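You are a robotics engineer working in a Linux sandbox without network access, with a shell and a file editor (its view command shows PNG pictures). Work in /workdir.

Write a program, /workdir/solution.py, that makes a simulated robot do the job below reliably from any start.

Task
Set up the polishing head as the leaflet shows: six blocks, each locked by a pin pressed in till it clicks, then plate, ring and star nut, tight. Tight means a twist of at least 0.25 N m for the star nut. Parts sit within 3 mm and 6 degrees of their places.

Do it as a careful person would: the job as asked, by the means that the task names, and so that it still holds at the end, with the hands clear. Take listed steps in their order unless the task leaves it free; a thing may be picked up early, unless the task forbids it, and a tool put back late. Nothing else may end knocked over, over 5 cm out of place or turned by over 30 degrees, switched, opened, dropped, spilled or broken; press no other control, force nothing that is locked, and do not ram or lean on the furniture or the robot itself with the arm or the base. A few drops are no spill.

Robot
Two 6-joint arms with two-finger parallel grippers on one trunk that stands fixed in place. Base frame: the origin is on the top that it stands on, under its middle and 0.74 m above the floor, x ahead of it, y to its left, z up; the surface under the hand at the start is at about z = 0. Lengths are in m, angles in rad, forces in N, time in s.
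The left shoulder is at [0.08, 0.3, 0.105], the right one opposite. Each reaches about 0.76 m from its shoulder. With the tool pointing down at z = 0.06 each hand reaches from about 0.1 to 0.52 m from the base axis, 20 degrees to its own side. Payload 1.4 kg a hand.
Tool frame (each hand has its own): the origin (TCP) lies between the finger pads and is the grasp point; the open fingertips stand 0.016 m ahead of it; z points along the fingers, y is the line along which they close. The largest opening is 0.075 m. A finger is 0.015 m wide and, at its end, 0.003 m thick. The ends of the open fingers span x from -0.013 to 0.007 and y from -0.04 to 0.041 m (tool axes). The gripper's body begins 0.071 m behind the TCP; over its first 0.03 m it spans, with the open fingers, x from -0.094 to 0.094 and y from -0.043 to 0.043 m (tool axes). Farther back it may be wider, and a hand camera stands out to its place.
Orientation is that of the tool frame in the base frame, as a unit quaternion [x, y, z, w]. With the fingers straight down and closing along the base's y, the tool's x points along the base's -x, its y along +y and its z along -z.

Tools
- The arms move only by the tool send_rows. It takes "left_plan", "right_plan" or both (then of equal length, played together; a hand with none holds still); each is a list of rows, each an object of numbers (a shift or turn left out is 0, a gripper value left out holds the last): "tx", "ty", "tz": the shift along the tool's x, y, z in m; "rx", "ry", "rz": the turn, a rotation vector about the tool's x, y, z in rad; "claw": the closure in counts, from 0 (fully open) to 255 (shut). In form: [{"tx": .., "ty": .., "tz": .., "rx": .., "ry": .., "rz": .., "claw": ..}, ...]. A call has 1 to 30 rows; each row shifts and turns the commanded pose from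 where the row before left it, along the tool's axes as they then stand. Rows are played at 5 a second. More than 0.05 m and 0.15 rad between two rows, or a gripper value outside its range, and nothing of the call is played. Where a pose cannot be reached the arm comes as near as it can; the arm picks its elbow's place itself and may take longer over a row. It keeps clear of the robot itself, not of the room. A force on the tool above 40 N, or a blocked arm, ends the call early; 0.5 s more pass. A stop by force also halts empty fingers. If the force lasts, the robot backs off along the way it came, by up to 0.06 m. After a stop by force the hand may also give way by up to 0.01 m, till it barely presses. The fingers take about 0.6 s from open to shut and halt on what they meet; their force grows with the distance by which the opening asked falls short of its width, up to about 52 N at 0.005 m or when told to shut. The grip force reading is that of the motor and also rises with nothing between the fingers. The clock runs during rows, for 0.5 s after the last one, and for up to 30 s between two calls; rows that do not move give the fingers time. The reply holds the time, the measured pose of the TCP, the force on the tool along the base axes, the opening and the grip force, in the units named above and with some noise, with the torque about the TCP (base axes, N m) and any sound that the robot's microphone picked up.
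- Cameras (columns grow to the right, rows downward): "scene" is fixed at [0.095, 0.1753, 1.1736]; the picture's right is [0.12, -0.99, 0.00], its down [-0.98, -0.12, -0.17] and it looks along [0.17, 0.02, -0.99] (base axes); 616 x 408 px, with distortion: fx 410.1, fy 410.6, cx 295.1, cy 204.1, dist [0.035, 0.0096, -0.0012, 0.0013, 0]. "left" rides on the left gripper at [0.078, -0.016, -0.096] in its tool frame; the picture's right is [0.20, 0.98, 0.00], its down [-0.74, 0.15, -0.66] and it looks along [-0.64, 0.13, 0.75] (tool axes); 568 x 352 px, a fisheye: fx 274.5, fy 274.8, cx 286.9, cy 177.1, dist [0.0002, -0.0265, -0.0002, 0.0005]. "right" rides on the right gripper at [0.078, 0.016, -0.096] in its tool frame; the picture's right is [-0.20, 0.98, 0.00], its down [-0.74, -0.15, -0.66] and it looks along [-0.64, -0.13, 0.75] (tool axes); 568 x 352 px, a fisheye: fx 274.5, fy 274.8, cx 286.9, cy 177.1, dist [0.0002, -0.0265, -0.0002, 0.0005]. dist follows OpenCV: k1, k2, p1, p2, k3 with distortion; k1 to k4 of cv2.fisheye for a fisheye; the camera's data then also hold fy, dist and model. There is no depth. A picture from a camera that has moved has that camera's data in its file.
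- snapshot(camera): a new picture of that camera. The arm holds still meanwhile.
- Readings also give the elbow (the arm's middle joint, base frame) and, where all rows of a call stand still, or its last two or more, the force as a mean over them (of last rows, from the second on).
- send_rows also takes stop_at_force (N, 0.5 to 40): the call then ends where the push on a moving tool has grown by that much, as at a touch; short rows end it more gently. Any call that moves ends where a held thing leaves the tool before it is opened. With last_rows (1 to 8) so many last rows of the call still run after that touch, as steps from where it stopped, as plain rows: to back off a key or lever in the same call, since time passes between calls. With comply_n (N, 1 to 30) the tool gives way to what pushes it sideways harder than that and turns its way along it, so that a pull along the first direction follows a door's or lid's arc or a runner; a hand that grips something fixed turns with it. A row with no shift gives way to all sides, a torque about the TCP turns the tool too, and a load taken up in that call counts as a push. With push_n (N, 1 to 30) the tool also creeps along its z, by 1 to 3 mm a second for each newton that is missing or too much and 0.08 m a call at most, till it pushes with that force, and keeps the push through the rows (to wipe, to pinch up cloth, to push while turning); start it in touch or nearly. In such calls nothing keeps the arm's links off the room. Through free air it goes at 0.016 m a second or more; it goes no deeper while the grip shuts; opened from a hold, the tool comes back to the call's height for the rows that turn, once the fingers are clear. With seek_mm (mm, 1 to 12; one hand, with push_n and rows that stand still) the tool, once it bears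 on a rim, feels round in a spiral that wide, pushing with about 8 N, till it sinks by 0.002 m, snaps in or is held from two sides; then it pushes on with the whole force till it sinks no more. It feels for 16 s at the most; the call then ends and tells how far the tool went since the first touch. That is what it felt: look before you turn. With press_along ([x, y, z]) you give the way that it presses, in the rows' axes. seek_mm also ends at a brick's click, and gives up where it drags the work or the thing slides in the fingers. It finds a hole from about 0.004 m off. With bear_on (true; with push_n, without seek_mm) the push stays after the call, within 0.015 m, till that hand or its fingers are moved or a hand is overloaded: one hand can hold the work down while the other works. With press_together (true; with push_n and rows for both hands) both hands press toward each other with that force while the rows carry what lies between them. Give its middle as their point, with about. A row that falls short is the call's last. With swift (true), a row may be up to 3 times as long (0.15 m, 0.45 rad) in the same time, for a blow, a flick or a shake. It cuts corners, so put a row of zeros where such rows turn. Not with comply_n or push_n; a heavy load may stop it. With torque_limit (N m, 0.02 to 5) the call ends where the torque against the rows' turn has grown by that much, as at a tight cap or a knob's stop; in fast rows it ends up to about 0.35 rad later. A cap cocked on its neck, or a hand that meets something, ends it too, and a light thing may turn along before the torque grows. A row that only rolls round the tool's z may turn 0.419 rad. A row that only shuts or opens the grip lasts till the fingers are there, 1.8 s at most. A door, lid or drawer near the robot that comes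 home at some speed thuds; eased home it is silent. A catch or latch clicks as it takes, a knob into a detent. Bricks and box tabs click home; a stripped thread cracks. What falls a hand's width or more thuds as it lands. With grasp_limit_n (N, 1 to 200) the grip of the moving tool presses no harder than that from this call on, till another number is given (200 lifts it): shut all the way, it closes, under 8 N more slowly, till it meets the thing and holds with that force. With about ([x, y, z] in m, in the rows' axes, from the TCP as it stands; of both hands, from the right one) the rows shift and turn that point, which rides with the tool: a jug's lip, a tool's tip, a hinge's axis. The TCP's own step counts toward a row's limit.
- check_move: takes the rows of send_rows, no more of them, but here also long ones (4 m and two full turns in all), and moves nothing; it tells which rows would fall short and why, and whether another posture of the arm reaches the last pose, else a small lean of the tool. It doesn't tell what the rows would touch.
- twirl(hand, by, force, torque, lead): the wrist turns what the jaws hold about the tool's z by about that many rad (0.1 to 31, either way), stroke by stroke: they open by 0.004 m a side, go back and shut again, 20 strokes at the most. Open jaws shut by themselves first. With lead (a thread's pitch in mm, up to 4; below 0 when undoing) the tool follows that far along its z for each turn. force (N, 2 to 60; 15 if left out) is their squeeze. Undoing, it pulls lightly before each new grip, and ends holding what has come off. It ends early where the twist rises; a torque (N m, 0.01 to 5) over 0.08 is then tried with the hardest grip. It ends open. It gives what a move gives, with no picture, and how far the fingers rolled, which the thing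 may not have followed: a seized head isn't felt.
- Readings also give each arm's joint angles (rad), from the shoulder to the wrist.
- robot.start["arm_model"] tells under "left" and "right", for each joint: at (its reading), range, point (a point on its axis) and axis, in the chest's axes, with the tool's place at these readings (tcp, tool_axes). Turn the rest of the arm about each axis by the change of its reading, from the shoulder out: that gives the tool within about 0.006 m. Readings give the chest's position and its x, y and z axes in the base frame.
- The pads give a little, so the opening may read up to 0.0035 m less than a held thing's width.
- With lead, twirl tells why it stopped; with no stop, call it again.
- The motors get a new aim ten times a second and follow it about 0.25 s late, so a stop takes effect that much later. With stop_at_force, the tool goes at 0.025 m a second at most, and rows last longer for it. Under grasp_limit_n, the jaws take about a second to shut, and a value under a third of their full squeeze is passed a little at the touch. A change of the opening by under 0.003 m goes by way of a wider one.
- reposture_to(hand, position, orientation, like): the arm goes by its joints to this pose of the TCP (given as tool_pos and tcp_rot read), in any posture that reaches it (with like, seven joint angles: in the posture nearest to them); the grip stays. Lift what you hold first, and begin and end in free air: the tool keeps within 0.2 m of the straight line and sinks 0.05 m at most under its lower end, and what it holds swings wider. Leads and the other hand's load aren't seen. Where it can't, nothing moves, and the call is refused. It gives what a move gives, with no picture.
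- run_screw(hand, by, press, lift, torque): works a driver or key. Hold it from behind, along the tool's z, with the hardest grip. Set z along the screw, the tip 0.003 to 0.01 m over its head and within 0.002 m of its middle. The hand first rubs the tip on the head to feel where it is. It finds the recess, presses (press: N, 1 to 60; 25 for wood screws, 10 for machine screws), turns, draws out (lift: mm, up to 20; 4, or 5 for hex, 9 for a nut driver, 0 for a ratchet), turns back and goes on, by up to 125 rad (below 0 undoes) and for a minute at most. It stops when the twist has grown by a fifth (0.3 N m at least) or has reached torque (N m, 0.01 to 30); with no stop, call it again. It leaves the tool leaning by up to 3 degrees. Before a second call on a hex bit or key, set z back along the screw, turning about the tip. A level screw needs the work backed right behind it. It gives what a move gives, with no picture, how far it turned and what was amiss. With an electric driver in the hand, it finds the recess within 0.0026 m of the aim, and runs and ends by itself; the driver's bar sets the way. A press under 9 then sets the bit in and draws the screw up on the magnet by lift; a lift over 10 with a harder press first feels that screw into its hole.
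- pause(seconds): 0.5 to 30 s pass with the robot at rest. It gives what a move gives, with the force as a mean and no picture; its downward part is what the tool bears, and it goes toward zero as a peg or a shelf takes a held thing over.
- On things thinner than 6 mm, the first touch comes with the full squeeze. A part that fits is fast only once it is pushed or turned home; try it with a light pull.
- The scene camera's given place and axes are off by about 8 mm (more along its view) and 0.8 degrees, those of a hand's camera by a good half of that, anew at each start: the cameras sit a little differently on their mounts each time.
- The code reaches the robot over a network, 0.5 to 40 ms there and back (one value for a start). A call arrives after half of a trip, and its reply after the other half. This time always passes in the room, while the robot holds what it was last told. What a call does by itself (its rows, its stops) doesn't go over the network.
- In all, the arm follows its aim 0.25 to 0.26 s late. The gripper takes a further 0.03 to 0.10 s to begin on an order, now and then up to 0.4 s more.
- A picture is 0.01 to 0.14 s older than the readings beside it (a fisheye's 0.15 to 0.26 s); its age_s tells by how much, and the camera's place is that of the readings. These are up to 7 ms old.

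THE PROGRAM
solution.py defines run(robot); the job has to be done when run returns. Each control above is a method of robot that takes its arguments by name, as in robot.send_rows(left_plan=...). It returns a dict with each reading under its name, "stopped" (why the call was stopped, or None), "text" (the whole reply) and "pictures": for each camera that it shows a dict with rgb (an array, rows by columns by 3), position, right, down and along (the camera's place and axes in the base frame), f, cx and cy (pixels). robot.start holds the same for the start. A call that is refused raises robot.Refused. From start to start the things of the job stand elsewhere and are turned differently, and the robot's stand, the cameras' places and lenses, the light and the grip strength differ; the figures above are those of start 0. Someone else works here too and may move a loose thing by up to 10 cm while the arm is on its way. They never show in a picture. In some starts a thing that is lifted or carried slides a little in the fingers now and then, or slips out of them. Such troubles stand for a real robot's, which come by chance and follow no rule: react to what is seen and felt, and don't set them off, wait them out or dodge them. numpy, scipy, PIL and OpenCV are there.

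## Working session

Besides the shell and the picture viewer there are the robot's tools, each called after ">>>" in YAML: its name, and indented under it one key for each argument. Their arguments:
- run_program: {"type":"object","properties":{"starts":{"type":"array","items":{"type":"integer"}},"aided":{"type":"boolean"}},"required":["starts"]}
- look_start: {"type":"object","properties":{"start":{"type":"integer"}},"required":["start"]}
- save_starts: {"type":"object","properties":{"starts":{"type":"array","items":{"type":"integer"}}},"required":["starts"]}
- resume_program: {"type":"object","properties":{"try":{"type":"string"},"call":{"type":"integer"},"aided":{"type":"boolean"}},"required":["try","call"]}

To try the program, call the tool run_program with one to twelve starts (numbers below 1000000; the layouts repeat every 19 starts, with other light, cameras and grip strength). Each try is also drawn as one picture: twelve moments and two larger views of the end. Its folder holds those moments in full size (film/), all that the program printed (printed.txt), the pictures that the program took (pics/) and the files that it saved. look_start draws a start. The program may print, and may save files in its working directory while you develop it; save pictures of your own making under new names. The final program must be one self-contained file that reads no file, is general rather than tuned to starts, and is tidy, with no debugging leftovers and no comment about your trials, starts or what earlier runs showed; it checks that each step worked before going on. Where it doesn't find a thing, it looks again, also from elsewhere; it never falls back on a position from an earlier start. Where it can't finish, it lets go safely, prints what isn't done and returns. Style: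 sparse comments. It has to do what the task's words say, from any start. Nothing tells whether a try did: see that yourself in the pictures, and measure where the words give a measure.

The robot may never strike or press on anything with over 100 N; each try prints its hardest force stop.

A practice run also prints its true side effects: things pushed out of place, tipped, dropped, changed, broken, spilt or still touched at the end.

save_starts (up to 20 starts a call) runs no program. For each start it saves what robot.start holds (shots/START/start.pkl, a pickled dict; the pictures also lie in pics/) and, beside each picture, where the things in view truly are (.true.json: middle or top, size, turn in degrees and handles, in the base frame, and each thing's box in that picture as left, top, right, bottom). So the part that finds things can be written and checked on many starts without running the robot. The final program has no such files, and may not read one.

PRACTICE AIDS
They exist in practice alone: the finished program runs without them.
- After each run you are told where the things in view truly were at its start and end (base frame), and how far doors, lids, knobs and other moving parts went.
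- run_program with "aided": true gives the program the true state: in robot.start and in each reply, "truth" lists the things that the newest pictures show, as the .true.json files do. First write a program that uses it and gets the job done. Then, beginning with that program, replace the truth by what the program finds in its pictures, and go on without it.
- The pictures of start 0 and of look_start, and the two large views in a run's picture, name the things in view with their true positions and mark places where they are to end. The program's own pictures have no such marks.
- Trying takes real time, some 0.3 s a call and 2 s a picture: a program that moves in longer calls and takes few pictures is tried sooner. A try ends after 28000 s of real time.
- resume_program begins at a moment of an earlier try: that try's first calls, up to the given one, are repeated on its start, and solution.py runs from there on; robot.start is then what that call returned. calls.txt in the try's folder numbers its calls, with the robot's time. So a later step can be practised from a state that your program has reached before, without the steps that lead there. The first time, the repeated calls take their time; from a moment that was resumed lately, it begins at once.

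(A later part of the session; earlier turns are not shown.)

>>> run_program:
  starts: [19,59,23,31,36,22,24,26,27,28,29,30]

```text
start 19: the program ran to its end; ended at 1374 s after 852 calls; force stops 0; side effects: none; picture: runs/037_start19/film.png
truly, at the start (base frame, m): polishing head middle [0.336, 0.141, 0.04], turned -85.0 degrees; abrasive block middle [0.255, 0.341, 0.029], turned 178.0 degrees; abrasive block middle [0.133, 0.468, 0.029], turned 149.0 degrees; abrasive block middle [0.264, 0.606, 0.029], turned 96.0 degrees; abrasive block middle [0.408, 0.356, 0.029], turned 40.0 degrees; abrasive block middle [0.347, 0.472, 0.029], turned -40.0 degrees; abrasive block middle [0.462, 0.475, 0.029], turned 94.0 degrees; clamp plate middle [0.438, -0.139, 0.008], turned -13.0 degrees; water ring middle [0.468, -0.241, 0.006], turned -103.0 degrees; lock pin middle [0.179, -0.07, 0.021], turned -109.0 degrees; lock pin middle [0.161, -0.121, 0.021], turned -109.0 degrees; lock pin middle [0.292, -0.329, 0.017], turned -169.0 degrees; lock pin middle [0.23, -0.088, 0.021], turned -109.0 degrees; lock pin middle [0.212, -0.139, 0.021], turned -109.0 degrees; lock pin middle [0.315, -0.252, 0.017], turned 117.0 degrees; star nut middle [0.403, -0.335, 0.008], turned -25.0 degrees
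truly, at the end (base frame, m): polishing head middle [0.336, 0.141, 0.04], turned -85.0 degrees; abrasive block middle [0.263, 0.175, 0.061], turned 155.0 degrees; abrasive block middle [0.403, 0.187, 0.061], turned 35.0 degrees; abrasive block middle [0.41, 0.106, 0.061], turned -25.0 degrees; abrasive block middle [0.343, 0.059, 0.061], turned -85.0 degrees; abrasive block middle [0.269, 0.094, 0.061], turned -145.0 degrees; abrasive block middle [0.329, 0.222, 0.061], turned 94.0 degrees; clamp plate middle [0.336, 0.14, 0.05], turned 20.0 degrees; water ring middle [0.336, 0.14, 0.063], turned -56.0 degrees; lock pin middle [0.23, 0.067, 0.05], turned 165.0 degrees; lock pin middle [0.442, 0.215, 0.05], turned -2.0 degrees; lock pin middle [0.347, 0.012, 0.05], turned 141.0 degrees; lock pin middle [0.325, 0.27, 0.05], turned 45.0 degrees; lock pin middle [0.219, 0.196, 0.05], turned 126.0 degrees; star nut middle [0.336, 0.141, 0.077], turned 26.0 degrees
Trouble: stance barred
Done: the polishing head is set up.
END calls 852 sim 1374.0 real 3087 waiting 2832

start 59: the program ran to its end; ended at 1359 s after 822 calls; force stops 0; side effects: none; picture: runs/037_start59/film.png
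truly, at the start (base frame, m): polishing head middle [0.294, -0.006, 0.04], turned -93.0 degrees; abrasive block middle [0.219, 0.2, 0.029], turned -149.0 degrees; abrasive block middle [0.278, 0.308, 0.029], turned -24.0 degrees; abrasive block middle [0.174, 0.428, 0.029], turned 172.0 degrees; abrasive block middle [0.38, 0.204, 0.029], turned 155.0 degrees; abrasive block middle [0.418, 0.323, 0.029], turned 32.0 degrees; abrasive block middle [0.472, 0.441, 0.029], turned -31.0 degrees; clamp plate middle [0.437, -0.229, 0.008], turned -94.0 degrees; water ring middle [0.461, -0.373, 0.006], turned -133.0 degrees; lock pin middle [0.26, -0.255, 0.021], turned -77.0 degrees; lock pin middle [0.136, -0.209, 0.012], turned 105.0 degrees; lock pin middle [0.196, -0.217, 0.017], turned -107.0 degrees; lock pin middle [0.312, -0.243, 0.021], turned -77.0 degrees; lock pin middle [0.325, -0.295, 0.021], turned -77.0 degrees; lock pin middle [0.338, -0.348, 0.021], turned -77.0 degrees; star nut middle [0.299, -0.466, 0.008], turned 101.0 degrees
truly, at the end (base frame, m): polishing head middle [0.294, -0.006, 0.04], turned -93.0 degrees; abrasive block middle [0.226, 0.039, 0.061], turned 147.0 degrees; abrasive block middle [0.29, -0.087, 0.061], turned -93.0 degrees; abrasive block middle [0.366, 0.031, 0.061], turned 27.0 degrees; abrasive block middle [0.298, 0.075, 0.061], turned 87.0 degrees; abrasive block middle [0.362, -0.05, 0.061], turned -33.0 degrees; abrasive block middle [0.222, -0.042, 0.061], turned -153.0 degrees; clamp plate middle [0.294, -0.006, 0.05], turned -55.0 degrees; water ring middle [0.294, -0.006, 0.063], turned -72.0 degrees; lock pin middle [0.287, -0.135, 0.05], turned -159.0 degrees; lock pin middle [0.301, 0.124, 0.05], turned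 175.0 degrees; lock pin middle [0.179, -0.065, 0.05], turned 63.0 degrees; lock pin middle [0.185, 0.065, 0.05], turned 69.0 degrees; lock pin middle [0.41, 0.053, 0.05], turned -38.0 degrees; star nut middle [0.294, -0.006, 0.077], turned 105.0 degrees; pin holder middle [0.298, -0.302, 0.007], turned -77.0 degrees
Trouble: the block has been moved.
Done: the polishing head is set up.
END calls 822 sim 1358.6 real 2815 waiting 2524

start 23: the program ran to its end; ended at 1272 s after 783 calls; force stops 0; side effects: none; picture: runs/037_start23/film.png
truly, at the start (base frame, m): polishing head middle [0.389, 0.146, 0.04], turned -93.0 degrees; abrasive block middle [0.275, 0.343, 0.029], turned 179.0 degrees; abrasive block middle [0.272, 0.444, 0.029], turned -30.0 degrees; abrasive block middle [0.143, 0.45, 0.029], turned 24.0 degrees; abrasive block middle [0.455, 0.368, 0.029], turned -8.0 degrees; abrasive block middle [0.518, 0.461, 0.029], turned -148.0 degrees; abrasive block middle [0.413, 0.509, 0.029], turned -56.0 degrees; clamp plate middle [0.454, -0.081, 0.008], turned -102.0 degrees; water ring middle [0.482, -0.254, 0.006], turned 37.0 degrees; lock pin middle [0.292, -0.094, 0.021], turned -95.0 degrees; lock pin middle [0.287, -0.148, 0.021], turned -95.0 degrees; lock pin middle [0.07, -0.073, 0.017], turned -145.0 degrees; lock pin middle [0.346, -0.099, 0.021], turned -95.0 degrees; lock pin middle [0.341, -0.152, 0.021], turned -95.0 degrees; lock pin middle [0.337, -0.206, 0.021], turned -95.0 degrees; star nut middle [0.331, -0.307, 0.008], turned -160.0 degrees
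truly, at the end (base frame, m): polishing head middle [0.389, 0.146, 0.04], turned -93.0 degrees; abrasive block middle [0.393, 0.227, 0.061], turned 87.0 degrees; abrasive block middle [0.461, 0.182, 0.061], turned 26.0 degrees; abrasive block middle [0.383, 0.065, 0.061], turned -93.0 degrees; abrasive block middle [0.456, 0.101, 0.061], turned -33.0 degrees; abrasive block middle [0.321, 0.191, 0.061], turned 146.0 degrees; abrasive block middle [0.316, 0.11, 0.061], turned -154.0 degrees; clamp plate middle [0.388, 0.147, 0.05], turned -76.0 degrees; water ring middle [0.388, 0.146, 0.063], turned 135.0 degrees; lock pin middle [0.396, 0.275, 0.05], turned 53.0 degrees; lock pin middle [0.497, 0.075, 0.05], turned -68.0 degrees; lock pin middle [0.273, 0.088, 0.05], turned 1.0 degrees; lock pin middle [0.505, 0.204, 0.05], turned -20.0 degrees; lock pin middle [0.28, 0.217, 0.05], turned -68.0 degrees; lock pin middle [0.381, 0.017, 0.05], turned -127.0 degrees; star nut middle [0.389, 0.146, 0.077], turned -149.0 degrees
Done: the polishing head is set up.
END calls 783 sim 1271.9 real 2774 waiting 2533

start 31: the program ran to its end; ended at 1346 s after 799 calls; force stops 0; side effects: none; picture: runs/037_start31/film.png
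truly, at the start (base frame, m): polishing head middle [0.352, 0.144, 0.04], turned 175.0 degrees; abrasive block middle [0.293, 0.391, 0.029], turned 174.0 degrees; abrasive block middle [0.233, 0.511, 0.029], turned -57.0 degrees; abrasive block middle [0.283, 0.656, 0.029], turned -178.0 degrees; abrasive block middle [0.419, 0.384, 0.029], turned -151.0 degrees; abrasive block middle [0.34, 0.511, 0.029], turned -71.0 degrees; abrasive block middle [0.49, 0.548, 0.029], turned 36.0 degrees; clamp plate middle [0.501, -0.105, 0.008], turned -170.0 degrees; water ring middle [0.456, -0.236, 0.006], turned -165.0 degrees; lock pin middle [0.235, -0.143, 0.017], turned 145.0 degrees; lock pin middle [0.106, -0.018, 0.017], turned 86.0 degrees; lock pin middle [0.143, -0.137, 0.017], turned -153.0 degrees; lock pin middle [0.376, -0.085, 0.021], turned -102.0 degrees; lock pin middle [0.365, -0.138, 0.021], turned -102.0 degrees; lock pin middle [0.353, -0.191, 0.021], turned -102.0 degrees; star nut middle [0.405, -0.321, 0.008], turned 128.0 degrees
truly, at the end (base frame, m): polishing head middle [0.352, 0.144, 0.04], turned 175.0 degrees; abrasive block middle [0.318, 0.218, 0.061], turned 115.0 degrees; abrasive block middle [0.386, 0.07, 0.061], turned -65.0 degrees; abrasive block middle [0.399, 0.21, 0.061], turned 55.0 degrees; abrasive block middle [0.271, 0.152, 0.061], turned 175.0 degrees; abrasive block middle [0.306, 0.078, 0.061], turned -125.0 degrees; abrasive block middle [0.433, 0.136, 0.061], turned -6.0 degrees; clamp plate middle [0.352, 0.143, 0.05], turned -141.0 degrees; water ring middle [0.353, 0.144, 0.063], turned -111.0 degrees; lock pin middle [0.481, 0.132, 0.05], turned -150.0 degrees; lock pin middle [0.298, 0.262, 0.05], turned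 -89.0 degrees; lock pin middle [0.278, 0.038, 0.05], turned 176.0 degrees; lock pin middle [0.427, 0.25, 0.05], turned -1.0 degrees; lock pin middle [0.407, 0.026, 0.05], turned -145.0 degrees; lock pin middle [0.223, 0.156, 0.05], turned 107.0 degrees; star nut middle [0.352, 0.144, 0.077], turned 144.0 degrees
Trouble: the block has slipped from the fingers.
Done: the polishing head is set up.
END calls 799 sim 1346.1 real 2723 waiting 2441

start 36: the program ran to its end; ended at 1280 s after 756 calls; force stops 0; side effects: none; picture: runs/037_start36/film.png
truly, at the start (base frame, m): polishing head middle [0.309, 0.115, 0.04], turned -94.0 degrees; abrasive block middle [0.173, 0.321, 0.029], turned 21.0 degrees; abrasive block middle [0.248, 0.429, 0.029], turned -128.0 degrees; abrasive block middle [0.315, 0.32, 0.029], turned 7.0 degrees; abrasive block middle [0.413, 0.364, 0.029], turned 0.0 degrees; abrasive block middle [0.369, 0.531, 0.029], turned 22.0 degrees; clamp plate middle [0.415, -0.153, 0.008], turned -68.0 degrees; water ring middle [0.236, -0.316, 0.006], turned 118.0 degrees; lock pin middle [0.212, -0.098, 0.021], turned -79.0 degrees; lock pin middle [0.222, -0.151, 0.021], turned -79.0 degrees; lock pin middle [0.076, -0.1, 0.017], turned 74.0 degrees; lock pin middle [0.265, -0.087, 0.021], turned -79.0 degrees; lock pin middle [0.275, -0.14, 0.021], turned -79.0 degrees; lock pin middle [0.285, -0.194, 0.021], turned -79.0 degrees; star nut middle [0.383, -0.346, 0.008], turned 37.0 degrees; pin holder middle [0.248, -0.146, 0.007], turned -79.0 degrees
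truly, at the end (base frame, m): polishing head middle [0.309, 0.115, 0.04], turned -94.0 degrees; abrasive block middle [0.315, 0.196, 0.061], turned 86.0 degrees; abrasive block middle [0.236, 0.08, 0.061], turned -155.0 degrees; abrasive block middle [0.243, 0.161, 0.061], turned 146.0 degrees; abrasive block middle [0.383, 0.15, 0.061], turned 25.0 degrees; abrasive block middle [0.376, 0.069, 0.061], turned -35.0 degrees; abrasive block middle [0.303, 0.033, 0.061], turned -95.0 degrees; clamp plate middle [0.309, 0.114, 0.05], turned -32.0 degrees; water ring middle [0.309, 0.114, 0.063], turned 106.0 degrees; lock pin middle [0.319, 0.244, 0.05], turned 77.0 degrees; lock pin middle [0.202, 0.188, 0.05], turned -66.0 degrees; lock pin middle [0.193, 0.059, 0.05], turned -174.0 degrees; lock pin middle [0.416, 0.042, 0.05], turned -54.0 degrees; lock pin middle [0.3, -0.015, 0.05], turned -175.0 degrees; star nut middle [0.309, 0.115, 0.077], turned 63.0 degrees; pin holder middle [0.249, -0.145, 0.007], turned -79.0 degrees
Trouble: the block has been moved.
Done: the polishing head is set up.
END calls 756 sim 1279.8 real 2888 waiting 2617

start 22: the program ran to its end; ended at 1400 s after 809 calls; force stops 0; side effects: none; picture: runs/037_start22/film.png
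truly, at the start (base frame, m): polishing head middle [0.34, 0.15, 0.04], turned -90.0 degrees; abrasive block middle [0.164, 0.389, 0.029], turned -59.0 degrees; abrasive block middle [0.263, 0.486, 0.029], turned 68.0 degrees; abrasive block middle [0.243, 0.63, 0.029], turned -43.0 degrees; abrasive block middle [0.458, 0.351, 0.029], turned 18.0 degrees; abrasive block middle [0.341, 0.342, 0.029], turned 2.0 degrees; abrasive block middle [0.44, 0.484, 0.029], turned 117.0 degrees; clamp plate middle [0.434, -0.071, 0.008], turned 96.0 degrees; water ring middle [0.417, -0.184, 0.006], turned -22.0 degrees; lock pin middle [0.089, -0.007, 0.017], turned -39.0 degrees; lock pin middle [0.261, -0.095, 0.021], turned -87.0 degrees; lock pin middle [0.182, -0.03, 0.017], turned -107.0 degrees; lock pin middle [0.312, -0.038, 0.021], turned -87.0 degrees; lock pin middle [0.315, -0.092, 0.021], turned -87.0 degrees; lock pin middle [0.318, -0.146, 0.021], turned -87.0 degrees; star nut middle [0.394, -0.275, 0.008], turned -109.0 degrees
truly, at the end (base frame, m): polishing head middle [0.34, 0.15, 0.04], turned -90.0 degrees; abrasive block middle [0.27, 0.191, 0.061], turned 150.0 degrees; abrasive block middle [0.339, 0.069, 0.061], turned -90.0 degrees; abrasive block middle [0.27, 0.11, 0.061], turned -150.0 degrees; abrasive block middle [0.41, 0.191, 0.061], turned 30.0 degrees; abrasive block middle [0.41, 0.109, 0.061], turned -30.0 degrees; abrasive block middle [0.34, 0.231, 0.061], turned 90.0 degrees; clamp plate middle [0.339, 0.15, 0.05], turned 92.0 degrees; water ring middle [0.339, 0.15, 0.063], turned 8.0 degrees; lock pin middle [0.228, 0.215, 0.05], turned 84.0 degrees; lock pin middle [0.452, 0.215, 0.05], turned 16.0 degrees; lock pin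 middle [0.34, 0.28, 0.05], turned 45.0 degrees; lock pin middle [0.228, 0.085, 0.05], turned 174.0 degrees; lock pin middle [0.452, 0.085, 0.05], turned -55.0 degrees; lock pin middle [0.34, 0.02, 0.05], turned -126.0 degrees; star nut middle [0.34, 0.15, 0.077], turned -97.0 degrees
Trouble: no room to grip the pin.
Trouble: no pin is found that can be put in place.
Trouble: no room to grip the pin.
Trouble: no pin is found that can be put in place.
Done: the polishing head is set up.
END calls 809 sim 1400.1 real 2888 waiting 2562

start 24: the program ran to its end; ended at 1458 s after 869 calls; force stops 0; side effects: none; picture: runs/037_start24/film.png
truly, at the start (base frame, m): polishing head middle [0.356, 0.135, 0.04], turned -86.0 degrees; abrasive block middle [0.297, 0.344, 0.029], turned -172.0 degrees; abrasive block middle [0.133, 0.443, 0.029], turned 48.0 degrees; abrasive block middle [0.274, 0.456, 0.029], turned 34.0 degrees; abrasive block middle [0.474, 0.361, 0.029], turned -110.0 degrees; abrasive block middle [0.476, 0.465, 0.029], turned 23.0 degrees; abrasive block middle [0.499, 0.606, 0.029], turned -163.0 degrees; clamp plate middle [0.422, -0.125, 0.008], turned 89.0 degrees; water ring middle [0.504, -0.248, 0.006], turned -5.0 degrees; lock pin middle [0.279, -0.057, 0.021], turned -95.0 degrees; lock pin middle [0.274, -0.11, 0.021], turned -95.0 degrees; lock pin middle [0.115, -0.167, 0.017], turned -130.0 degrees; lock pin middle [0.333, -0.062, 0.021], turned -95.0 degrees; lock pin middle [0.328, -0.116, 0.021], turned -95.0 degrees; lock pin middle [0.323, -0.169, 0.021], turned -95.0 degrees; star nut middle [0.423, -0.297, 0.008], turned 142.0 degrees
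truly, at the end (base frame, m): polishing head middle [0.356, 0.135, 0.04], turned -86.0 degrees; abrasive block middle [0.351, 0.217, 0.061], turned 94.0 degrees; abrasive block middle [0.361, 0.054, 0.061], turned -86.0 degrees; abrasive block middle [0.423, 0.181, 0.061], turned 34.0 degrees; abrasive block middle [0.289, 0.09, 0.061], turned -147.0 degrees; abrasive block middle [0.429, 0.1, 0.061], turned -26.0 degrees; abrasive block middle [0.283, 0.172, 0.061], turned 154.0 degrees; clamp plate middle [0.356, 0.135, 0.05], turned 134.0 degrees; water ring middle [0.357, 0.136, 0.063], turned 52.0 degrees; lock pin middle [0.249, 0.063, 0.05], turned -105.0 degrees; lock pin middle [0.24, 0.192, 0.05], turned -84.0 degrees; lock pin middle [0.464, 0.208, 0.05], turned -83.0 degrees; lock pin middle [0.347, 0.265, 0.05], turned 49.0 degrees; lock pin middle [0.472, 0.078, 0.05], turned -60.0 degrees; lock pin middle [0.365, 0.006, 0.05], turned 121.0 degrees; star nut middle [0.356, 0.135, 0.077], turned 149.0 degrees
Trouble: the block has slipped from the fingers.
Trouble: the left arm was stopped.
Trouble: the left arm was stopped.
Done: the polishing head is set up.
END calls 869 sim 1458.4 real 3150 waiting 2840

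start 26: the program ran to its end; ended at 1298 s after 782 calls; force stops 0; side effects: none; picture: runs/037_start26/film.png
truly, at the start (base frame, m): polishing head middle [0.34, 0.082, 0.04], turned -89.0 degrees; abrasive block middle [0.337, 0.31, 0.029], turned -56.0 degrees; abrasive block middle [0.193, 0.341, 0.029], turned -19.0 degrees; abrasive block middle [0.19, 0.473, 0.029], turned 64.0 degrees; abrasive block middle [0.446, 0.281, 0.029], turned 88.0 degrees; abrasive block middle [0.5, 0.401, 0.029], turned -20.0 degrees; abrasive block middle [0.432, 0.584, 0.029], turned -5.0 degrees; clamp plate middle [0.477, -0.134, 0.008], turned -86.0 degrees; water ring middle [0.453, -0.237, 0.006], turned 159.0 degrees; lock pin middle [0.105, -0.056, 0.017], turned -28.0 degrees; lock pin middle [0.093, -0.109, 0.017], turned 152.0 degrees; lock pin middle [0.201, -0.293, 0.017], turned -83.0 degrees; lock pin middle [0.304, -0.123, 0.021], turned -86.0 degrees; lock pin middle [0.308, -0.176, 0.021], turned -86.0 degrees; lock pin middle [0.312, -0.23, 0.021], turned -86.0 degrees; star nut middle [0.373, -0.232, 0.008], turned 91.0 degrees
truly, at the end (base frame, m): polishing head middle [0.34, 0.082, 0.04], turned -89.0 degrees; abrasive block middle [0.27, 0.041, 0.061], turned -150.0 degrees; abrasive block middle [0.269, 0.122, 0.061], turned 151.0 degrees; abrasive block middle [0.41, 0.124, 0.061], turned 31.0 degrees; abrasive block middle [0.34, 0.164, 0.061], turned 91.0 degrees; abrasive block middle [0.341, 0.001, 0.061], turned -89.0 degrees; abrasive block middle [0.411, 0.042, 0.061], turned -30.0 degrees; clamp plate middle [0.34, 0.082, 0.05], turned -54.0 degrees; water ring middle [0.34, 0.081, 0.063], turned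 -158.0 degrees; lock pin middle [0.339, 0.212, 0.05], turned 137.0 degrees; lock pin middle [0.452, 0.148, 0.05], turned -67.0 degrees; lock pin middle [0.227, 0.146, 0.05], turned 129.0 degrees; lock pin middle [0.453, 0.018, 0.05], turned -53.0 degrees; lock pin middle [0.229, 0.016, 0.05], turned -92.0 degrees; lock pin middle [0.342, -0.047, 0.05], turned -163.0 degrees; star nut middle [0.34, 0.082, 0.077], turned 59.0 degrees
Trouble: the nut cannot be seen well enough.
Done: the polishing head is set up.
END calls 782 sim 1298.2 real 2708 waiting 2438

start 27: the program ran to its end; ended at 1844 s after 1193 calls; force stops 1, the hardest at 40 N; side effects: none; picture: runs/037_start27/film.png
truly, at the start (base frame, m): polishing head middle [0.34, 0.1, 0.04], turned -90.0 degrees; abrasive block middle [0.231, 0.294, 0.029], turned 167.0 degrees; abrasive block middle [0.159, 0.395, 0.029], turned 13.0 degrees; abrasive block middle [0.309, 0.52, 0.029], turned 23.0 degrees; abrasive block middle [0.401, 0.338, 0.029], turned 10.0 degrees; abrasive block middle [0.574, 0.386, 0.029], turned 133.0 degrees; abrasive block middle [0.432, 0.522, 0.029], turned 49.0 degrees; clamp plate middle [0.433, -0.144, 0.008], turned 167.0 degrees; water ring middle [0.504, -0.26, 0.006], turned -36.0 degrees; lock pin middle [0.147, -0.044, 0.017], turned -176.0 degrees; lock pin middle [0.182, -0.171, 0.017], turned -45.0 degrees; lock pin middle [0.211, -0.317, 0.017], turned 29.0 degrees; lock pin middle [0.319, -0.097, 0.021], turned -90.0 degrees; lock pin middle [0.319, -0.151, 0.021], turned -90.0 degrees; lock pin middle [0.362, -0.313, 0.017], turned 71.0 degrees; star nut middle [0.254, -0.384, 0.008], turned 46.0 degrees
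truly, at the end (base frame, m): polishing head middle [0.34, 0.1, 0.04], turned -90.0 degrees; abrasive block middle [0.341, 0.183, 0.061], turned 90.0 degrees; abrasive block middle [0.339, 0.019, 0.061], turned -90.0 degrees; abrasive block middle [0.269, 0.06, 0.061], turned -150.0 degrees; abrasive block middle [0.41, 0.141, 0.061], turned 30.0 degrees; abrasive block middle [0.27, 0.141, 0.061], turned 150.0 degrees; abrasive block middle [0.41, 0.059, 0.061], turned -31.0 degrees; clamp plate middle [0.34, 0.1, 0.05], turned -166.0 degrees; water ring middle [0.34, 0.099, 0.063], turned 18.0 degrees; lock pin middle [0.34, 0.23, 0.05], turned -26.0 degrees; lock pin middle [0.452, 0.035, 0.05], turned -27.0 degrees; lock pin middle [0.34, -0.03, 0.05], turned -9.0 degrees; lock pin middle [0.228, 0.165, 0.05], turned -72.0 degrees; lock pin middle [0.228, 0.035, 0.05], turned 112.0 degrees; star nut middle [0.34, 0.1, 0.077], turned -1.0 degrees; pin holder middle [0.292, -0.15, 0.007], turned -90.0 degrees
Trouble: the block has slipped from the fingers.
Trouble: the block has been moved.
Trouble: stance barred
Trouble: the pin cannot be fitted as it is held.
Trouble: stance barred
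Trouble: the pin cannot be fitted as it is held.
Trouble: the plate cannot be fitted as it is held.
Trouble: the right arm was stopped.
Trouble: stance barred
Trouble: the plate cannot be fitted as it is held.
Done: the polishing head is set up.
END calls 1193 sim 1843.7 real 3682 waiting 3339

start 28: the program ran to its end; ended at 1182 s after 712 calls; force stops 0; side effects: none; picture: runs/037_start28/film.png
truly, at the start (base frame, m): polishing head middle [0.305, 0.106, 0.04], turned -92.0 degrees; abrasive block middle [0.271, 0.305, 0.029], turned 3.0 degrees; abrasive block middle [0.256, 0.439, 0.029], turned -34.0 degrees; abrasive block middle [0.118, 0.452, 0.029], turned -170.0 degrees; abrasive block middle [0.466, 0.318, 0.029], turned -26.0 degrees; abrasive block middle [0.4, 0.4, 0.029], turned 5.0 degrees; abrasive block middle [0.44, 0.477, 0.029], turned 165.0 degrees; clamp plate middle [0.481, -0.145, 0.008], turned 179.0 degrees; water ring middle [0.554, -0.254, 0.006], turned 35.0 degrees; lock pin middle [0.215, -0.122, 0.021], turned -120.0 degrees; lock pin middle [0.188, -0.169, 0.021], turned -120.0 degrees; lock pin middle [0.161, -0.216, 0.021], turned -120.0 degrees; lock pin middle [0.333, -0.126, 0.017], turned -33.0 degrees; lock pin middle [0.374, -0.196, 0.017], turned 65.0 degrees; lock pin middle [0.208, -0.243, 0.021], turned -120.0 degrees; star nut middle [0.464, -0.281, 0.008], turned -126.0 degrees
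truly, at the end (base frame, m): polishing head middle [0.305, 0.106, 0.04], turned -92.0 degrees; abrasive block middle [0.377, 0.144, 0.061], turned 27.0 degrees; abrasive block middle [0.233, 0.068, 0.061], turned -153.0 degrees; abrasive block middle [0.308, 0.187, 0.061], turned 88.0 degrees; abrasive block middle [0.302, 0.025, 0.061], turned -92.0 degrees; abrasive block middle [0.374, 0.063, 0.061], turned -33.0 degrees; abrasive block middle [0.237, 0.15, 0.061], turned 147.0 degrees; clamp plate middle [0.305, 0.106, 0.05], turned -143.0 degrees; water ring middle [0.305, 0.105, 0.063], turned 86.0 degrees; lock pin middle [0.19, 0.046, 0.05], turned -106.0 degrees; lock pin middle [0.42, 0.166, 0.05], turned -21.0 degrees; lock pin middle [0.196, 0.175, 0.05], turned 63.0 degrees; lock pin middle [0.311, 0.236, 0.05], turned -151.0 degrees; lock pin middle [0.3, -0.023, 0.05], turned -64.0 degrees; star nut middle [0.305, 0.106, 0.077], turned -122.0 degrees; pin holder middle [0.212, -0.182, 0.007], turned -120.0 degrees
Trouble: the nut cannot be seen well enough.
Done: the polishing head is set up.
END calls 712 sim 1181.8 real 2403 waiting 2138

start 29: the program ran to its end; ended at 1314 s after 790 calls; force stops 0; side effects: none; picture: runs/037_start29/film.png
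truly, at the start (base frame, m): polishing head middle [0.335, -0.025, 0.04], turned -90.0 degrees; abrasive block middle [0.261, 0.187, 0.029], turned -89.0 degrees; abrasive block middle [0.212, 0.33, 0.029], turned 166.0 degrees; abrasive block middle [0.355, 0.425, 0.029], turned -118.0 degrees; abrasive block middle [0.373, 0.177, 0.029], turned -8.0 degrees; abrasive block middle [0.399, 0.326, 0.029], turned 1.0 degrees; abrasive block middle [0.544, 0.373, 0.029], turned 132.0 degrees; clamp plate middle [0.418, -0.249, 0.008], turned -94.0 degrees; water ring middle [0.417, -0.401, 0.006], turned 49.0 degrees; lock pin middle [0.263, -0.211, 0.021], turned -90.0 degrees; lock pin middle [0.137, -0.141, 0.017], turned 109.0 degrees; lock pin middle [0.263, -0.319, 0.021], turned -90.0 degrees; lock pin middle [0.317, -0.211, 0.021], turned -90.0 degrees; lock pin middle [0.317, -0.265, 0.021], turned -90.0 degrees; lock pin middle [0.317, -0.319, 0.021], turned -90.0 degrees; star nut middle [0.311, -0.45, 0.008], turned 120.0 degrees
truly, at the end (base frame, m): polishing head middle [0.335, -0.025, 0.04], turned -90.0 degrees; abrasive block middle [0.265, -0.065, 0.061], turned -150.0 degrees; abrasive block middle [0.405, 0.016, 0.061], turned 30.0 degrees; abrasive block middle [0.265, 0.016, 0.061], turned 150.0 degrees; abrasive block middle [0.335, -0.106, 0.061], turned -90.0 degrees; abrasive block middle [0.405, -0.065, 0.061], turned -30.0 degrees; abrasive block middle [0.335, 0.057, 0.061], turned 90.0 degrees; clamp plate middle [0.334, -0.025, 0.05], turned -65.0 degrees; water ring middle [0.334, -0.025, 0.063], turned 103.0 degrees; lock pin middle [0.335, 0.105, 0.05], turned -121.0 degrees; lock pin middle [0.447, 0.04, 0.05], turned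 7.0 degrees; lock pin middle [0.223, -0.09, 0.05], turned 72.0 degrees; lock pin middle [0.447, -0.089, 0.05], turned -144.0 degrees; lock pin middle [0.335, -0.154, 0.05], turned -180.0 degrees; lock pin middle [0.223, 0.04, 0.05], turned 60.0 degrees; star nut middle [0.335, -0.025, 0.077], turned 76.0 degrees
Done: the polishing head is set up.
END calls 790 sim 1314.2 real 2634 waiting 2380

start 30: the program ran to its end; ended at 1301 s after 784 calls; force stops 0; side effects: none; picture: runs/037_start30/film.png
truly, at the start (base frame, m): polishing head middle [0.384, 0.039, 0.04], turned -89.0 degrees; abrasive block middle [0.242, 0.253, 0.029], turned 32.0 degrees; abrasive block middle [0.231, 0.38, 0.029], turned 38.0 degrees; abrasive block middle [0.347, 0.357, 0.029], turned -84.0 degrees; abrasive block middle [0.381, 0.243, 0.029], turned -25.0 degrees; abrasive block middle [0.567, 0.353, 0.029], turned 65.0 degrees; abrasive block middle [0.473, 0.449, 0.029], turned 78.0 degrees; clamp plate middle [0.495, -0.222, 0.008], turned 94.0 degrees; water ring middle [0.474, -0.347, 0.006], turned -116.0 degrees; lock pin middle [0.205, -0.157, 0.021], turned -80.0 degrees; lock pin middle [0.214, -0.21, 0.021], turned -80.0 degrees; lock pin middle [0.245, -0.323, 0.017], turned -91.0 degrees; lock pin middle [0.391, -0.16, 0.017], turned 163.0 degrees; lock pin middle [0.267, -0.201, 0.021], turned -80.0 degrees; lock pin middle [0.379, -0.241, 0.017], turned 4.0 degrees; star nut middle [0.393, -0.481, 0.008], turned 28.0 degrees
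truly, at the end (base frame, m): polishing head middle [0.384, 0.039, 0.04], turned -89.0 degrees; abrasive block middle [0.382, 0.12, 0.061], turned 91.0 degrees; abrasive block middle [0.314, -0.003, 0.061], turned -149.0 degrees; abrasive block middle [0.313, 0.078, 0.061], turned 151.0 degrees; abrasive block middle [0.385, -0.043, 0.061], turned -89.0 degrees; abrasive block middle [0.453, 0.081, 0.061], turned 31.0 degrees; abrasive block middle [0.455, 0.0, 0.061], turned -29.0 degrees; clamp plate middle [0.384, 0.038, 0.05], turned 120.0 degrees; water ring middle [0.384, 0.038, 0.063], turned -47.0 degrees; lock pin middle [0.495, 0.106, 0.05], turned 24.0 degrees; lock pin middle [0.381, 0.168, 0.05], turned -108.0 degrees; lock pin middle [0.387, -0.091, 0.05], turned -157.0 degrees; lock pin middle [0.273, -0.028, 0.05], turned 171.0 degrees; lock pin middle [0.497, -0.024, 0.05], turned 107.0 degrees; lock pin middle [0.27, 0.101, 0.05], turned 154.0 degrees; star nut middle [0.384, 0.039, 0.077], turned 48.0 degrees
Trouble: the block has been moved.
Trouble: the ring has slipped from the fingers.
Done: the polishing head is set up.
END calls 784 sim 1301.0 real 2740 waiting 2505
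```

```bash
cd /workdir && cp -r src src_037 && cat src/a_geometry.py src/b_vision.py src/c_shapes.py
```

```text
"""Sets up the polishing head: six blocks, six lock pins, clamp plate, water ring and star nut."""
import contextlib
import functools
import itertools
from types import SimpleNamespace

import cv2
import numpy as np
from scipy.optimize import least_squares, linear_sum_assignment
from scipy.spatial import ConvexHull
from scipy.spatial.transform import Rotation

MM = 0.001
DEG = np.pi / 180
UP = np.array([0.0, 0.0, 1.0])
DOWN = np.diag([-1.0, 1.0, -1.0])


# ---------------------------------------------------------------- poses

def rx(a):
    c, s = np.cos(a), np.sin(a)
    return np.array([[1, 0, 0], [0, c, -s], [0, s, c]])


def ry(a):
    c, s = np.cos(a), np.sin(a)
    return np.array([[c, 0, s], [0, 1, 0], [-s, 0, c]])


def rz(a):
    c, s = np.cos(a), np.sin(a)
    return np.array([[c, -s, 0], [s, c, 0], [0, 0, 1]])


def rot(v):
    return cv2.Rodrigues(np.array(v, float))[0]


def rotvec(R):
    s = np.array([R[2, 1] - R[1, 2], R[0, 2] - R[2, 0], R[1, 0] - R[0, 1]]) / 2
    sine, cosine = np.linalg.norm(s), (np.trace(R) - 1) / 2
    if cosine < -0.9:
        return Rotation.from_matrix(R).as_rotvec()
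    return s * (np.arctan2(sine, cosine) / sine if sine > 1e-12 else 1.0)


def frame(R, p):
    T = np.eye(4)
    T[:3, :3], T[:3, 3] = R, p
    return T


def shift(x=0.0, y=0.0, z=0.0):
    return frame(np.eye(3), [x, y, z])


def upright(p, yaw=0.0):
    return frame(rz(yaw), p)


def inv(T):
    return frame(T[:3, :3].T, -T[:3, :3].T @ T[:3, 3])


def apply(T, X):
    return np.asarray(X) @ T[:3, :3].T + T[:3, 3]


def twist(x):
    return frame(rot(x[3:]), x[:3])


def untwist(T):
    return np.r_[T[:3, 3], rotvec(T[:3, :3])]


def adjoint(T):
    R, A = T[:3, :3], np.zeros((6, 6))
    A[:3, :3], A[3:, 3:], A[:3, 3:] = R, R, np.cross(T[:3, 3], R.T).T
    return A


def between(A, B, share):
    return frame(A[:3, :3] @ rot(share * rotvec(A[:3, :3].T @ B[:3, :3])), A[:3, 3] + share * (B[:3, 3] - A[:3, 3]))


def unit(v):
    return v / (np.linalg.norm(v, axis=-1, keepdims=True) + 1e-12)


def wrap(a, period=2 * np.pi):
    return (a + period / 2) % period - period / 2


def yaw_of(T):
    return np.arctan2(T[1, 0] - T[0, 1], T[0, 0] + T[1, 1])


def lean_of(T):
    return np.arccos(np.clip(T[2, 2], -1, 1))


def apart(A, B):
    return np.linalg.norm(A[:2, 3] - B[:2, 3])


def tool(p, yaw, tilt=0.0, roll=0.0):
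    """Tool pose with the fingers down, the camera looking along yaw and the fingers swung ahead by tilt."""
    return frame(rz(yaw) @ rx(roll) @ ry(-tilt) @ DOWN, p)


# ---------------------------------------------------------------- arm kinematics

SIDE = {'left': 1.0, 'right': -1.0}
UPPER_ARM, FOREARM, WRIST_DROP, ELBOW_BEND = 0.264, 0.2522, 0.074, 0.2403
WRIST_TO_TCP = np.array([0.044, 0.0, 0.1662])
LOW = np.array([-2.58, -1.53, 0.035, -1.535, -1.535, -2.059])
HIGH = np.array([2.58, 2.05, 3.05, 1.535, 1.535, 2.059])


def arm_base(hand):
    return np.array([0.06, 0.3 * SIDE[hand], 0.105])


def chain(q, hand):
    """Shoulder, elbow, forearm end, wrist centre and the tool pose."""
    A = rz(q[0])
    shoulder = arm_base(hand) + 0.02 * A[:, 0]
    elbow = shoulder + UPPER_ARM * A @ ry(q[1])[:, 2]
    end = elbow + FOREARM * A @ ry(q[1] + q[2] - ELBOW_BEND)[:, 2]
    A = A @ ry(q[1] + q[2] + q[3] - np.pi)
    wrist = end - WRIST_DROP * A[:, 2]
    R = A @ rx(q[4]) @ rz(q[5]) @ DOWN
    return shoulder, elbow, end, wrist, frame(R, wrist + R @ WRIST_TO_TCP)


def fk(q, hand):
    return chain(q, hand)[4]


def joint_twists(q, hand):
    """How the tool moves in its own frame for each joint's turn."""
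    back = inv(fk(q, hand))
    return np.array([untwist(back @ fk(q + step, hand)) for step in 1e-5 * np.eye(6)]).T / 1e-5


def ik(T, hand):
    """Joint angles for a tool pose or a stack of them; not a number where there are none."""
    R = T[..., :3, :3]
    x, y, z = np.moveaxis(T[..., :3, 3] - R @ WRIST_TO_TCP - arm_base(hand), -1, 0)
    pan = np.arctan2(y, x)
    c, s = np.cos(pan), np.sin(pan)
    across = c[..., None] * R[..., 1, :] - s[..., None] * R[..., 0, :]
    pitch = np.arctan2(-c * R[..., 0, 2] - s * R[..., 1, 2], -R[..., 2, 2])
    x, z = np.hypot(x, y) - 0.02 + WRIST_DROP * np.sin(pitch), z + WRIST_DROP * np.cos(pitch)
    c = (x * x + z * z - UPPER_ARM ** 2 - FOREARM ** 2) / (2 * UPPER_ARM * FOREARM)
    bend = np.arccos(np.where(abs(c) > 1, np.nan, c))
    lift = np.arctan2(x, z) - np.arctan2(FOREARM * np.sin(bend), UPPER_ARM + FOREARM * c)
    elbow = bend + ELBOW_BEND
    return np.stack([pan, lift, elbow, pitch + np.pi - lift - elbow, np.arcsin(np.clip(across[..., 2], -1, 1)),
                     np.arctan2(-across[..., 0], across[..., 1])], -1)
# ---------------------------------------------------------------- pictures

# Weights on red, green and blue that are high inside a surface of that finish and low around it.
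FINISH = {
    'blue': (-1.0, 0.0, 1.0), 'steel': (1.0, 0.0, -1.0), 'red': (1.0, -0.8, -0.2), 'yellow': (0.5, 0.4, -0.9),
    'amber': (0.1, 0.8, -1.0), 'black': (-0.45, -0.45, 0.0), 'any': (0.0, 0.0, 0.0),
}


class View:
    """One picture with its lens; points are given in the camera's frame."""

    def __init__(self, picture):
        self.rgb = np.asarray(picture['rgb'], np.float32)[..., :3]
        self.h, self.w = self.rgb.shape[:2]
        U, _, V = np.linalg.svd(np.c_[picture['right'], picture['down'], picture['along']])
        self.given = frame(U @ V, picture['position'])
        self.f = np.array([picture['f'], picture.get('fy', picture['f'])], float)
        self.c = np.array([picture['cx'], picture['cy']], float)
        self.k = np.r_[np.asarray(picture.get('dist', ()), float), np.zeros(5)]
        self.fisheye = picture.get('model') == 'fisheye'

    def project(self, X):
        k = self.k
        if self.fisheye:
            r = np.hypot(X[:, 0], X[:, 1]) + 1e-12
            t = np.arctan2(r, X[:, 2])
            u = t * t
            return X[:, :2] * (t * (1 + u * (k[0] + u * (k[1] + u * (k[2] + u * k[3])))) / r)[:, None] * self.f + self.c
        x, y = (X[:, :2] / np.maximum(X[:, 2:], 0.02)).T
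        u = x * x + y * y
        g = 1 + u * (k[0] + u * (k[1] + u * k[4]))
        return np.c_[x * g + 2 * k[2] * x * y + k[3] * (u + 2 * x * x),
                     y * g + 2 * k[3] * x * y + k[2] * (u + 2 * y * y)] * self.f + self.c

    def rays(self, uv):
        uv = np.asarray(uv, float).reshape(-1, 2)
        m, k = (uv - self.c) / self.f, self.k
        if self.fisheye:
            d = np.linalg.norm(m, axis=1) + 1e-12
            t = d
            for _ in range(8):
                u = t * t
                t = d / (1 + u * (k[0] + u * (k[1] + u * (k[2] + u * k[3]))))
            return np.c_[m * (np.sin(t) / d)[:, None], np.cos(t)]
        X = np.c_[m, np.ones(len(m))]
        for _ in range(6):
            X[:, :2] += (uv - self.project(X)) / self.f
        return unit(X)

    def shows(self, X, border=4):
        uv = self.project(X)
        inside = (uv > border).all(1) & (uv < [self.w - 1 - border, self.h - 1 - border]).all(1)
        return inside & (unit(X)[:, 2] > 0.5)

    def colours(self, uv):
        flat = uv.reshape(-1, uv.shape[-2], 2).astype(np.float32)
        out = cv2.remap(self.rgb, flat[..., 0], flat[..., 1], cv2.INTER_CUBIC, borderMode=cv2.BORDER_REPLICATE)
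        return out.reshape(uv.shape[:-1] + (3,))

    def find_edges(self, uv, normal, weights, reach):
        """Offset along each normal to where the weighted colour falls most steeply, and that fall."""
        s = np.arange(-reach - 1.5, reach + 1.51, 0.5)
        along = np.c_[-normal[:, 1], normal[:, 0]][:, None]
        at = uv[:, None] + s[None, :, None] * normal[:, None]
        profile = sum(self.colours(at + k * along) for k in (-1, 0, 1)) / 3
        change, s = profile[:, :-3] - profile[:, 3:], (s[:-3] + s[3:]) / 2
        fall = np.where(weights.any(1)[:, None], np.einsum('ijk,ik->ij', change, weights), np.linalg.norm(change, axis=2))
        a, b, c = fall[:, :-2], fall[:, 1:-1], fall[:, 2:]
        merit = b * ((b >= a) & (b > c)) * np.exp(-0.5 * (s[1:-1] / (reach + 0.5)) ** 2)
        k, i = np.arange(len(uv)), merit.argmax(1)
        a, b, c = a[k, i], b[k, i], c[k, i]
        return s[i + 1] + np.clip(0.25 * (a - c) / np.minimum(a - 2 * b + c, -1e-6), -0.25, 0.25), b * (merit[k, i] > 0)


class Piece:
    """A convex solid. Its outline is matched where it lies at or above the height `above`."""

    def __init__(self, points, finish=None, above=-1.0, hole=False):
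        self.points, self.finish, self.above, self.hole = np.asarray(points, float), finish, above, hole
        self.planes = np.unique(ConvexHull(self.points).equations.round(7), axis=0)
        self.low, self.high = self.points.min(0)[:, None], self.points.max(0)[:, None]
        self.centre = (self.low + self.high)[:, 0] / 2
        self.radius = np.linalg.norm(self.points - self.centre, axis=1).max()

    def outline(self, eye, spacing):
        """Points on the outline seen from the eye, with their tangents and outward directions."""
        n = self.planes[np.argmax(self.planes[:, :3] @ eye + self.planes[:, 3]), :3]
        d = self.points - eye
        a = unit(np.cross(n, [0.36, 0.48, 0.8]))
        flat = d / np.maximum(-d @ n, 1e-4)[:, None] @ np.c_[a, np.cross(n, a)]
        i = cv2.convexHull(((flat - flat.mean(0)) * 1000).astype(np.float32), returnPoints=False)[:, 0]
        j = np.roll(i, -1)
        arc = np.linalg.norm(unit(d[j]) - unit(d[i]), axis=1) + 1e-9
        ends = np.cumsum(arc)
        s = np.arange(spacing / 2, ends[-1], spacing)
        k = np.searchsorted(ends, s)
        left = (ends[k] - s) / arc[k]
        out = unit(np.cross(d[i], d[j]))
        out *= -np.sign(out @ (self.points.mean(0) - eye))[:, None]
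        corners = ends[(out * np.roll(out, -1, 0)).sum(1) < 0.75]
        smooth = (abs(wrap(s[:, None] - corners, ends[-1])) > 0.006).all(1)
        X = self.points[i[k]] * left[:, None] + self.points[j[k]] * (1 - left[:, None])
        keep = smooth & (X[:, 2] >= self.above - 1e-6)
        self.last = (i[k][keep], j[k][keep], left[keep])  #DEV
        return X[keep], unit(self.points[j[k]] - self.points[i[k]])[keep], out[k][keep]

    def entry(self, eye, directions):
        """Distance from the eye at which each ray enters the solid, infinite for a miss."""
        to = self.centre - eye
        along = directions @ to
        near = np.flatnonzero((to @ to - along ** 2 < self.radius ** 2) & (along > -self.radius))
        t = np.full(len(directions), np.inf)
        if len(near):
            slope = directions[near] @ self.planes[:, :3].T
            hit = -(self.planes[:, :3] @ eye + self.planes[:, 3]) / np.where(abs(slope) < 1e-9, 1e-9, slope)
            enter = np.where(slope < 0, hit, 0).max(1)
            t[near] = np.where(enter < np.where(slope >= 0, hit, np.inf).min(1), enter, np.inf)
        return t

    def gap(self, X):
        """Lower bound of the distance from points to the solid, negative inside."""
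        return (X @ self.planes[:, :3].T + self.planes[:, 3]).max(1)


def placed(pieces, T):
    return [(piece, T) for piece in pieces]


def edge_samples(view, T, pieces, scene, spacing=3.0, clearance=2.5):
    """Outline points of the pieces at pose T that are in view and hidden by nothing in the scene."""
    eye = inv(T)[:3, 3]
    shown = [piece for piece in pieces if piece.finish and not (piece.hole and eye[2] < piece.centre[2] + 0.02)]
    parts = [piece.outline(eye, spacing / view.f[0]) for piece in shown]
    X, tangent, out = (np.vstack(column) for column in zip(*parts))
    owner = np.concatenate([np.full(len(part[0]), k) for k, part in enumerate(parts)])
    Y = apply(T, X)
    ok = view.shows(Y)
    index = np.flatnonzero(ok)
    X, Y, tangent, out, owner = X[ok], Y[ok], tangent[ok] @ T[:3, :3].T, out[ok] @ T[:3, :3].T, owner[ok]
    n, depth = len(X), np.linalg.norm(Y, axis=1)
    rays = np.vstack([unit(unit(Y) + k * clearance / view.f[0] * out) for k in (-1, 1)])
    finish = np.array([piece.finish for piece in shown])[owner]
    hole = np.array([piece.hole for piece in shown])[owner]
    ok = np.ones(n, bool)
    for piece, P in placed(pieces, T) + scene:
        if piece.hole:
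            continue
        t = piece.entry(inv(P)[:3, 3], rays @ P[:3, :3])
        other = owner != (shown.index(piece) if P is T and piece in shown else -1)
        front = np.minimum(t[:n], t[n:]) < depth * (1 - 0.02 * hole) - 2.5 * MM
        blends = (finish == piece.finish) | ((finish == 'steel') & (piece.finish != 'blue'))
        ok &= ~(other & (front | (blends & np.isfinite(t[n:]) & ~hole)))
    Y, tangent, out = Y[ok], tangent[ok], out[ok]
    uv = view.project(Y)
    step = unit(view.project(Y + 1e-4 * tangent) - uv)
    normal = np.c_[-step[:, 1], step[:, 0]]
    normal *= np.sign((normal * (view.project(Y + 1e-4 * out) - uv)).sum(1))[:, None]
    return SimpleNamespace(X=X[ok], uv=uv, normal=normal, tangent=tangent, out=out, finish=finish[ok], hole=hole[ok],
                           index=index[ok], shown=shown)


def match_edges(view, samples, reach, least=7.0):
    """Model points that found an edge, and the planes through the camera on which these edges lie."""
    if len(samples.X) == 0:
        return np.zeros(0, bool), np.zeros((0, 3))
    weights = np.array([FINISH[name] for name in samples.finish])
    offset, fall = view.find_edges(samples.uv, samples.normal, weights, reach)
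    planes = unit(np.cross(view.rays(samples.uv + offset[:, None] * samples.normal), samples.tangent))
    planes *= np.sign((planes * samples.out).sum(1))[:, None]
    return fall > least, planes


def fit_pose(view, pieces, T0, spread, scene=(), reaches=(6, 3, 2), start=None):
    """Pose in the camera's frame that lays the outlines on the picture's edges.

    spread: what the guess T0 may be off by, as six deviations or a covariance in the thing's own frame."""
    spread = np.asarray(spread, float)
    W = np.diag(spread ** -2.0) if spread.ndim == 1 else np.linalg.inv(spread)
    T = T0 if start is None else start
    for reach in reaches:
        samples = edge_samples(view, T, pieces, list(scene), 3.0 if reach < 8 else 5.0)
        found, planes = match_edges(view, samples, reach)
        if found.sum() < 8:
            return SimpleNamespace(T=T0, share=0.0, count=0, seen=len(found), info=np.zeros((6, 6)), strain=0.0)
        X, planes, scale = samples.X[found], planes[found], max(0.45, reach / 3.5)
        for step in range(5):
            Y = apply(T, X)
            gain = view.f[0] / np.linalg.norm(Y, axis=1)
            r = (planes * Y).sum(1) * gain
            local = planes @ T[:3, :3]
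            J = np.c_[local, np.cross(X, local)] * gain[:, None]
            soft = scale * (2 if step < 2 else 1)
            w = 0.25 / scale ** 2 / (1 + (r / soft) ** 2) ** 1.5
            info = J.T @ (J * w[:, None])
            T = T @ twist(-np.linalg.solve(info + W, J.T @ (w * r) + W @ untwist(inv(T0) @ T)))
    good = abs(r) < 0.9
    off = untwist(inv(T0) @ T)
    return SimpleNamespace(T=T, share=good.sum() / len(found), count=int(good.sum()), seen=len(found), info=info,
                           strain=float(np.sqrt(off @ W @ off)), samples=samples, found=found, planes=planes, r=r)


# ---------------------------------------------------------------- shapes (given in mm)

DISC_TOP, DISC_RADIUS, SLOT_RADIUS, SOCKET_RADIUS = 31.5 * MM, 143 * MM, 82 * MM, 129.74 * MM
SOCKET_TOP, STUD_TOP, PEG_LENGTH = 11.26 * MM, 47.3 * MM, 9.07 * MM
HOLDER_HALF, PIN_IN_HOLDER = np.array([75, 46]) * MM, 4.7 * MM
# On the table a pin stands on its peg, leans on peg and flange, or lies on flange and knob.
STANDING, LEANING, LYING = np.eye(4), frame(ry(42.2 * DEG), [0, 0, 2.35 * MM]), frame(ry(102.5 * DEG), [0, 0, 15.7 * MM])


def turned(profile, sides=32, at=(0, 0)):
    a = np.arange(sides) * 2 * np.pi / sides
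    return np.vstack([np.c_[at[0] + r * np.cos(a), at[1] + r * np.sin(a), np.full(sides, z)] for r, z in profile]) * MM


def wedge(x0, w0, x1, w1, z0, z1):
    return np.array([[x, s * w, z] for x, w in ((x0, w0), (x1, w1)) for s in (-1, 1) for z in (z0, z1)]) * MM


def bore(radius, z, at=(0, 0)):
    return Piece(turned([(radius, z - 0.01), (radius, z)], 24, at), 'black', hole=True)


def head_pieces():
    pieces = [Piece(turned([(143, -10), (143, 0)], 120), 'blue', 0),
              Piece(turned([(43.33, 0), (43.33, 7.41)], 60), 'steel', 7.41 * MM),
              Piece(turned([(5.9, 0), (5.9, 47.3)], 12))]
    for k in range(6):
        A = upright([0, 0, 0], k * np.pi / 3)
        at = 129.74 * A[:2, 0]
        pieces += [Piece(turned([(9.02, 0), (9.02, 11.26)], 32, at), 'steel', SOCKET_TOP), bore(4.0, 11.26, at)]
        for side in (-1, 1):
            rail = [[x, side * y + w, z] for x, y in ((52.17, 21.18), (117.88, 27.23)) for w in (-1.78, 1.78) for z in (0, 8.76)]
            pieces.append(Piece(apply(A, np.array(rail) * MM), 'steel', 8.76 * MM))
    return pieces


def nut_pieces():
    lobes = [Piece(turned([(5.9, 0), (5.9, 15.2), (5.2, 15.9)], 20, 15 * rz(k * np.pi / 3)[:2, 0]), 'black') for k in range(6)]
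    return [Piece(turned([(16.05, 0), (16.05, 16)], 48), 'black'), bore(6.27, 16)] + lobes


SHAPES = {
    'head': head_pieces(),
    'block': [Piece(wedge(-38, 17.78, 38, 24.67, 0, 10.24), 'black'), Piece(wedge(-27.7, 18.1, 27.7, 21.1, 10.24, 57.25), 'red')],
    'pin': [Piece(turned([(3.5, 0), (3.5, 9.07)], 12)), Piece(turned([(13.5, 9.07), (13.5, 11.67), (8.93, 14)]), 'yellow'),
            Piece(turned([(8.93, 14), (8.9, 30.7), (8.06, 32.66), (6.1, 33.5)]), 'yellow')],
    'plate': [Piece(turned([(51, 0), (51, 3.5)], 64), 'any'), Piece(turned([(18, 3.5), (18, 16)])), bore(6.45, 16)],
    'ring': [Piece(turned([(19.8, 0), (19.8, 10.9)], 48), 'amber'), bore(6.2, 10.9)],
    'nut': nut_pieces(),
    'holder': [Piece(wedge(-75, 46, 75, 46, 0, 14), 'black')],
}

# One finger, level by level from its tip: z, back edge, inner face and outer face. Its front edge is straight.
FINGER = [(13.4, -3.5, -0.65, 1.95), (6.5, -12.1, -0.25, 3.3), (-3.8, -22.2, 0.35, 4.3), (-41, -55.4, 2.5, 19.75), (-71, -94, 2.5, 32)]


def finger_levels(width, side):
    return np.array([[[x, side * (width / MM / 2 + y), z] for x, y in
                      ((6.3 + z / 64, inner), (6.3 + z / 64, outer), (back, 0.4 * inner + 0.6 * outer), (back, inner))]
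                     for z, back, inner, outer in FINGER]) * MM


@functools.cache
def finger_pieces(width):
    pieces = [Piece(wedge(-94, 60, 8, 60, -101, -60))]
    for side in (-1, 1):
        levels = finger_levels(width, side)
        pieces += [Piece(np.vstack(levels[k:k + 2]), 'black', -39 * MM) for k in range(len(levels) - 1)]
    return pieces


def box_points(low, high, spacing):
    axes = [np.linspace(a, b, int((b - a) / spacing) + 2) for a, b in zip(low, high)]
    X = np.array(list(itertools.product(*axes)))
    return X[((X == low) | (X == high)).any(1)] * MM


@functools.cache
def hand_points(hand, width):
    """Points all over the fingers, the gripper's body, its camera and the wrist, in the tool's frame."""
    points = [box_points((-94, -45, -101), (8, 45, -65), 18), box_points((-80, -36, -260), (-8, 36, -101), 40),
              box_points((60, -17, -130), (96, 17, -78), 16) - [0, 16 * MM * SIDE[hand], 0]]
    for side in (-1, 1):
        levels = finger_levels(width, side)
        levels[0, :, 2] = 15 * MM
        for low, high in zip(levels, levels[1:]):
            for share in np.linspace(0, 1, int((low[0, 2] - high[0, 2]) / (5 * MM)) + 1, endpoint=False):
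                ring = low + share * (high - low)
                points.append(np.linspace(ring[1], ring[2], int((ring[1, 0] - ring[2, 0]) / (10 * MM)) + 2))
                points.append(ring[[0, 3]])
    return np.vstack(points)


@functools.cache
def load_points(kind):
    points = []
    for piece in SHAPES[kind]:
        corners = piece.points[::1 if len(piece.points) < 10 else 3]
        pairs = itertools.combinations(corners, 2) if len(corners) == 8 else []
        points += [corners] + [np.linspace(a, b, 8) for a, b in pairs]
    return np.vstack(points)
```

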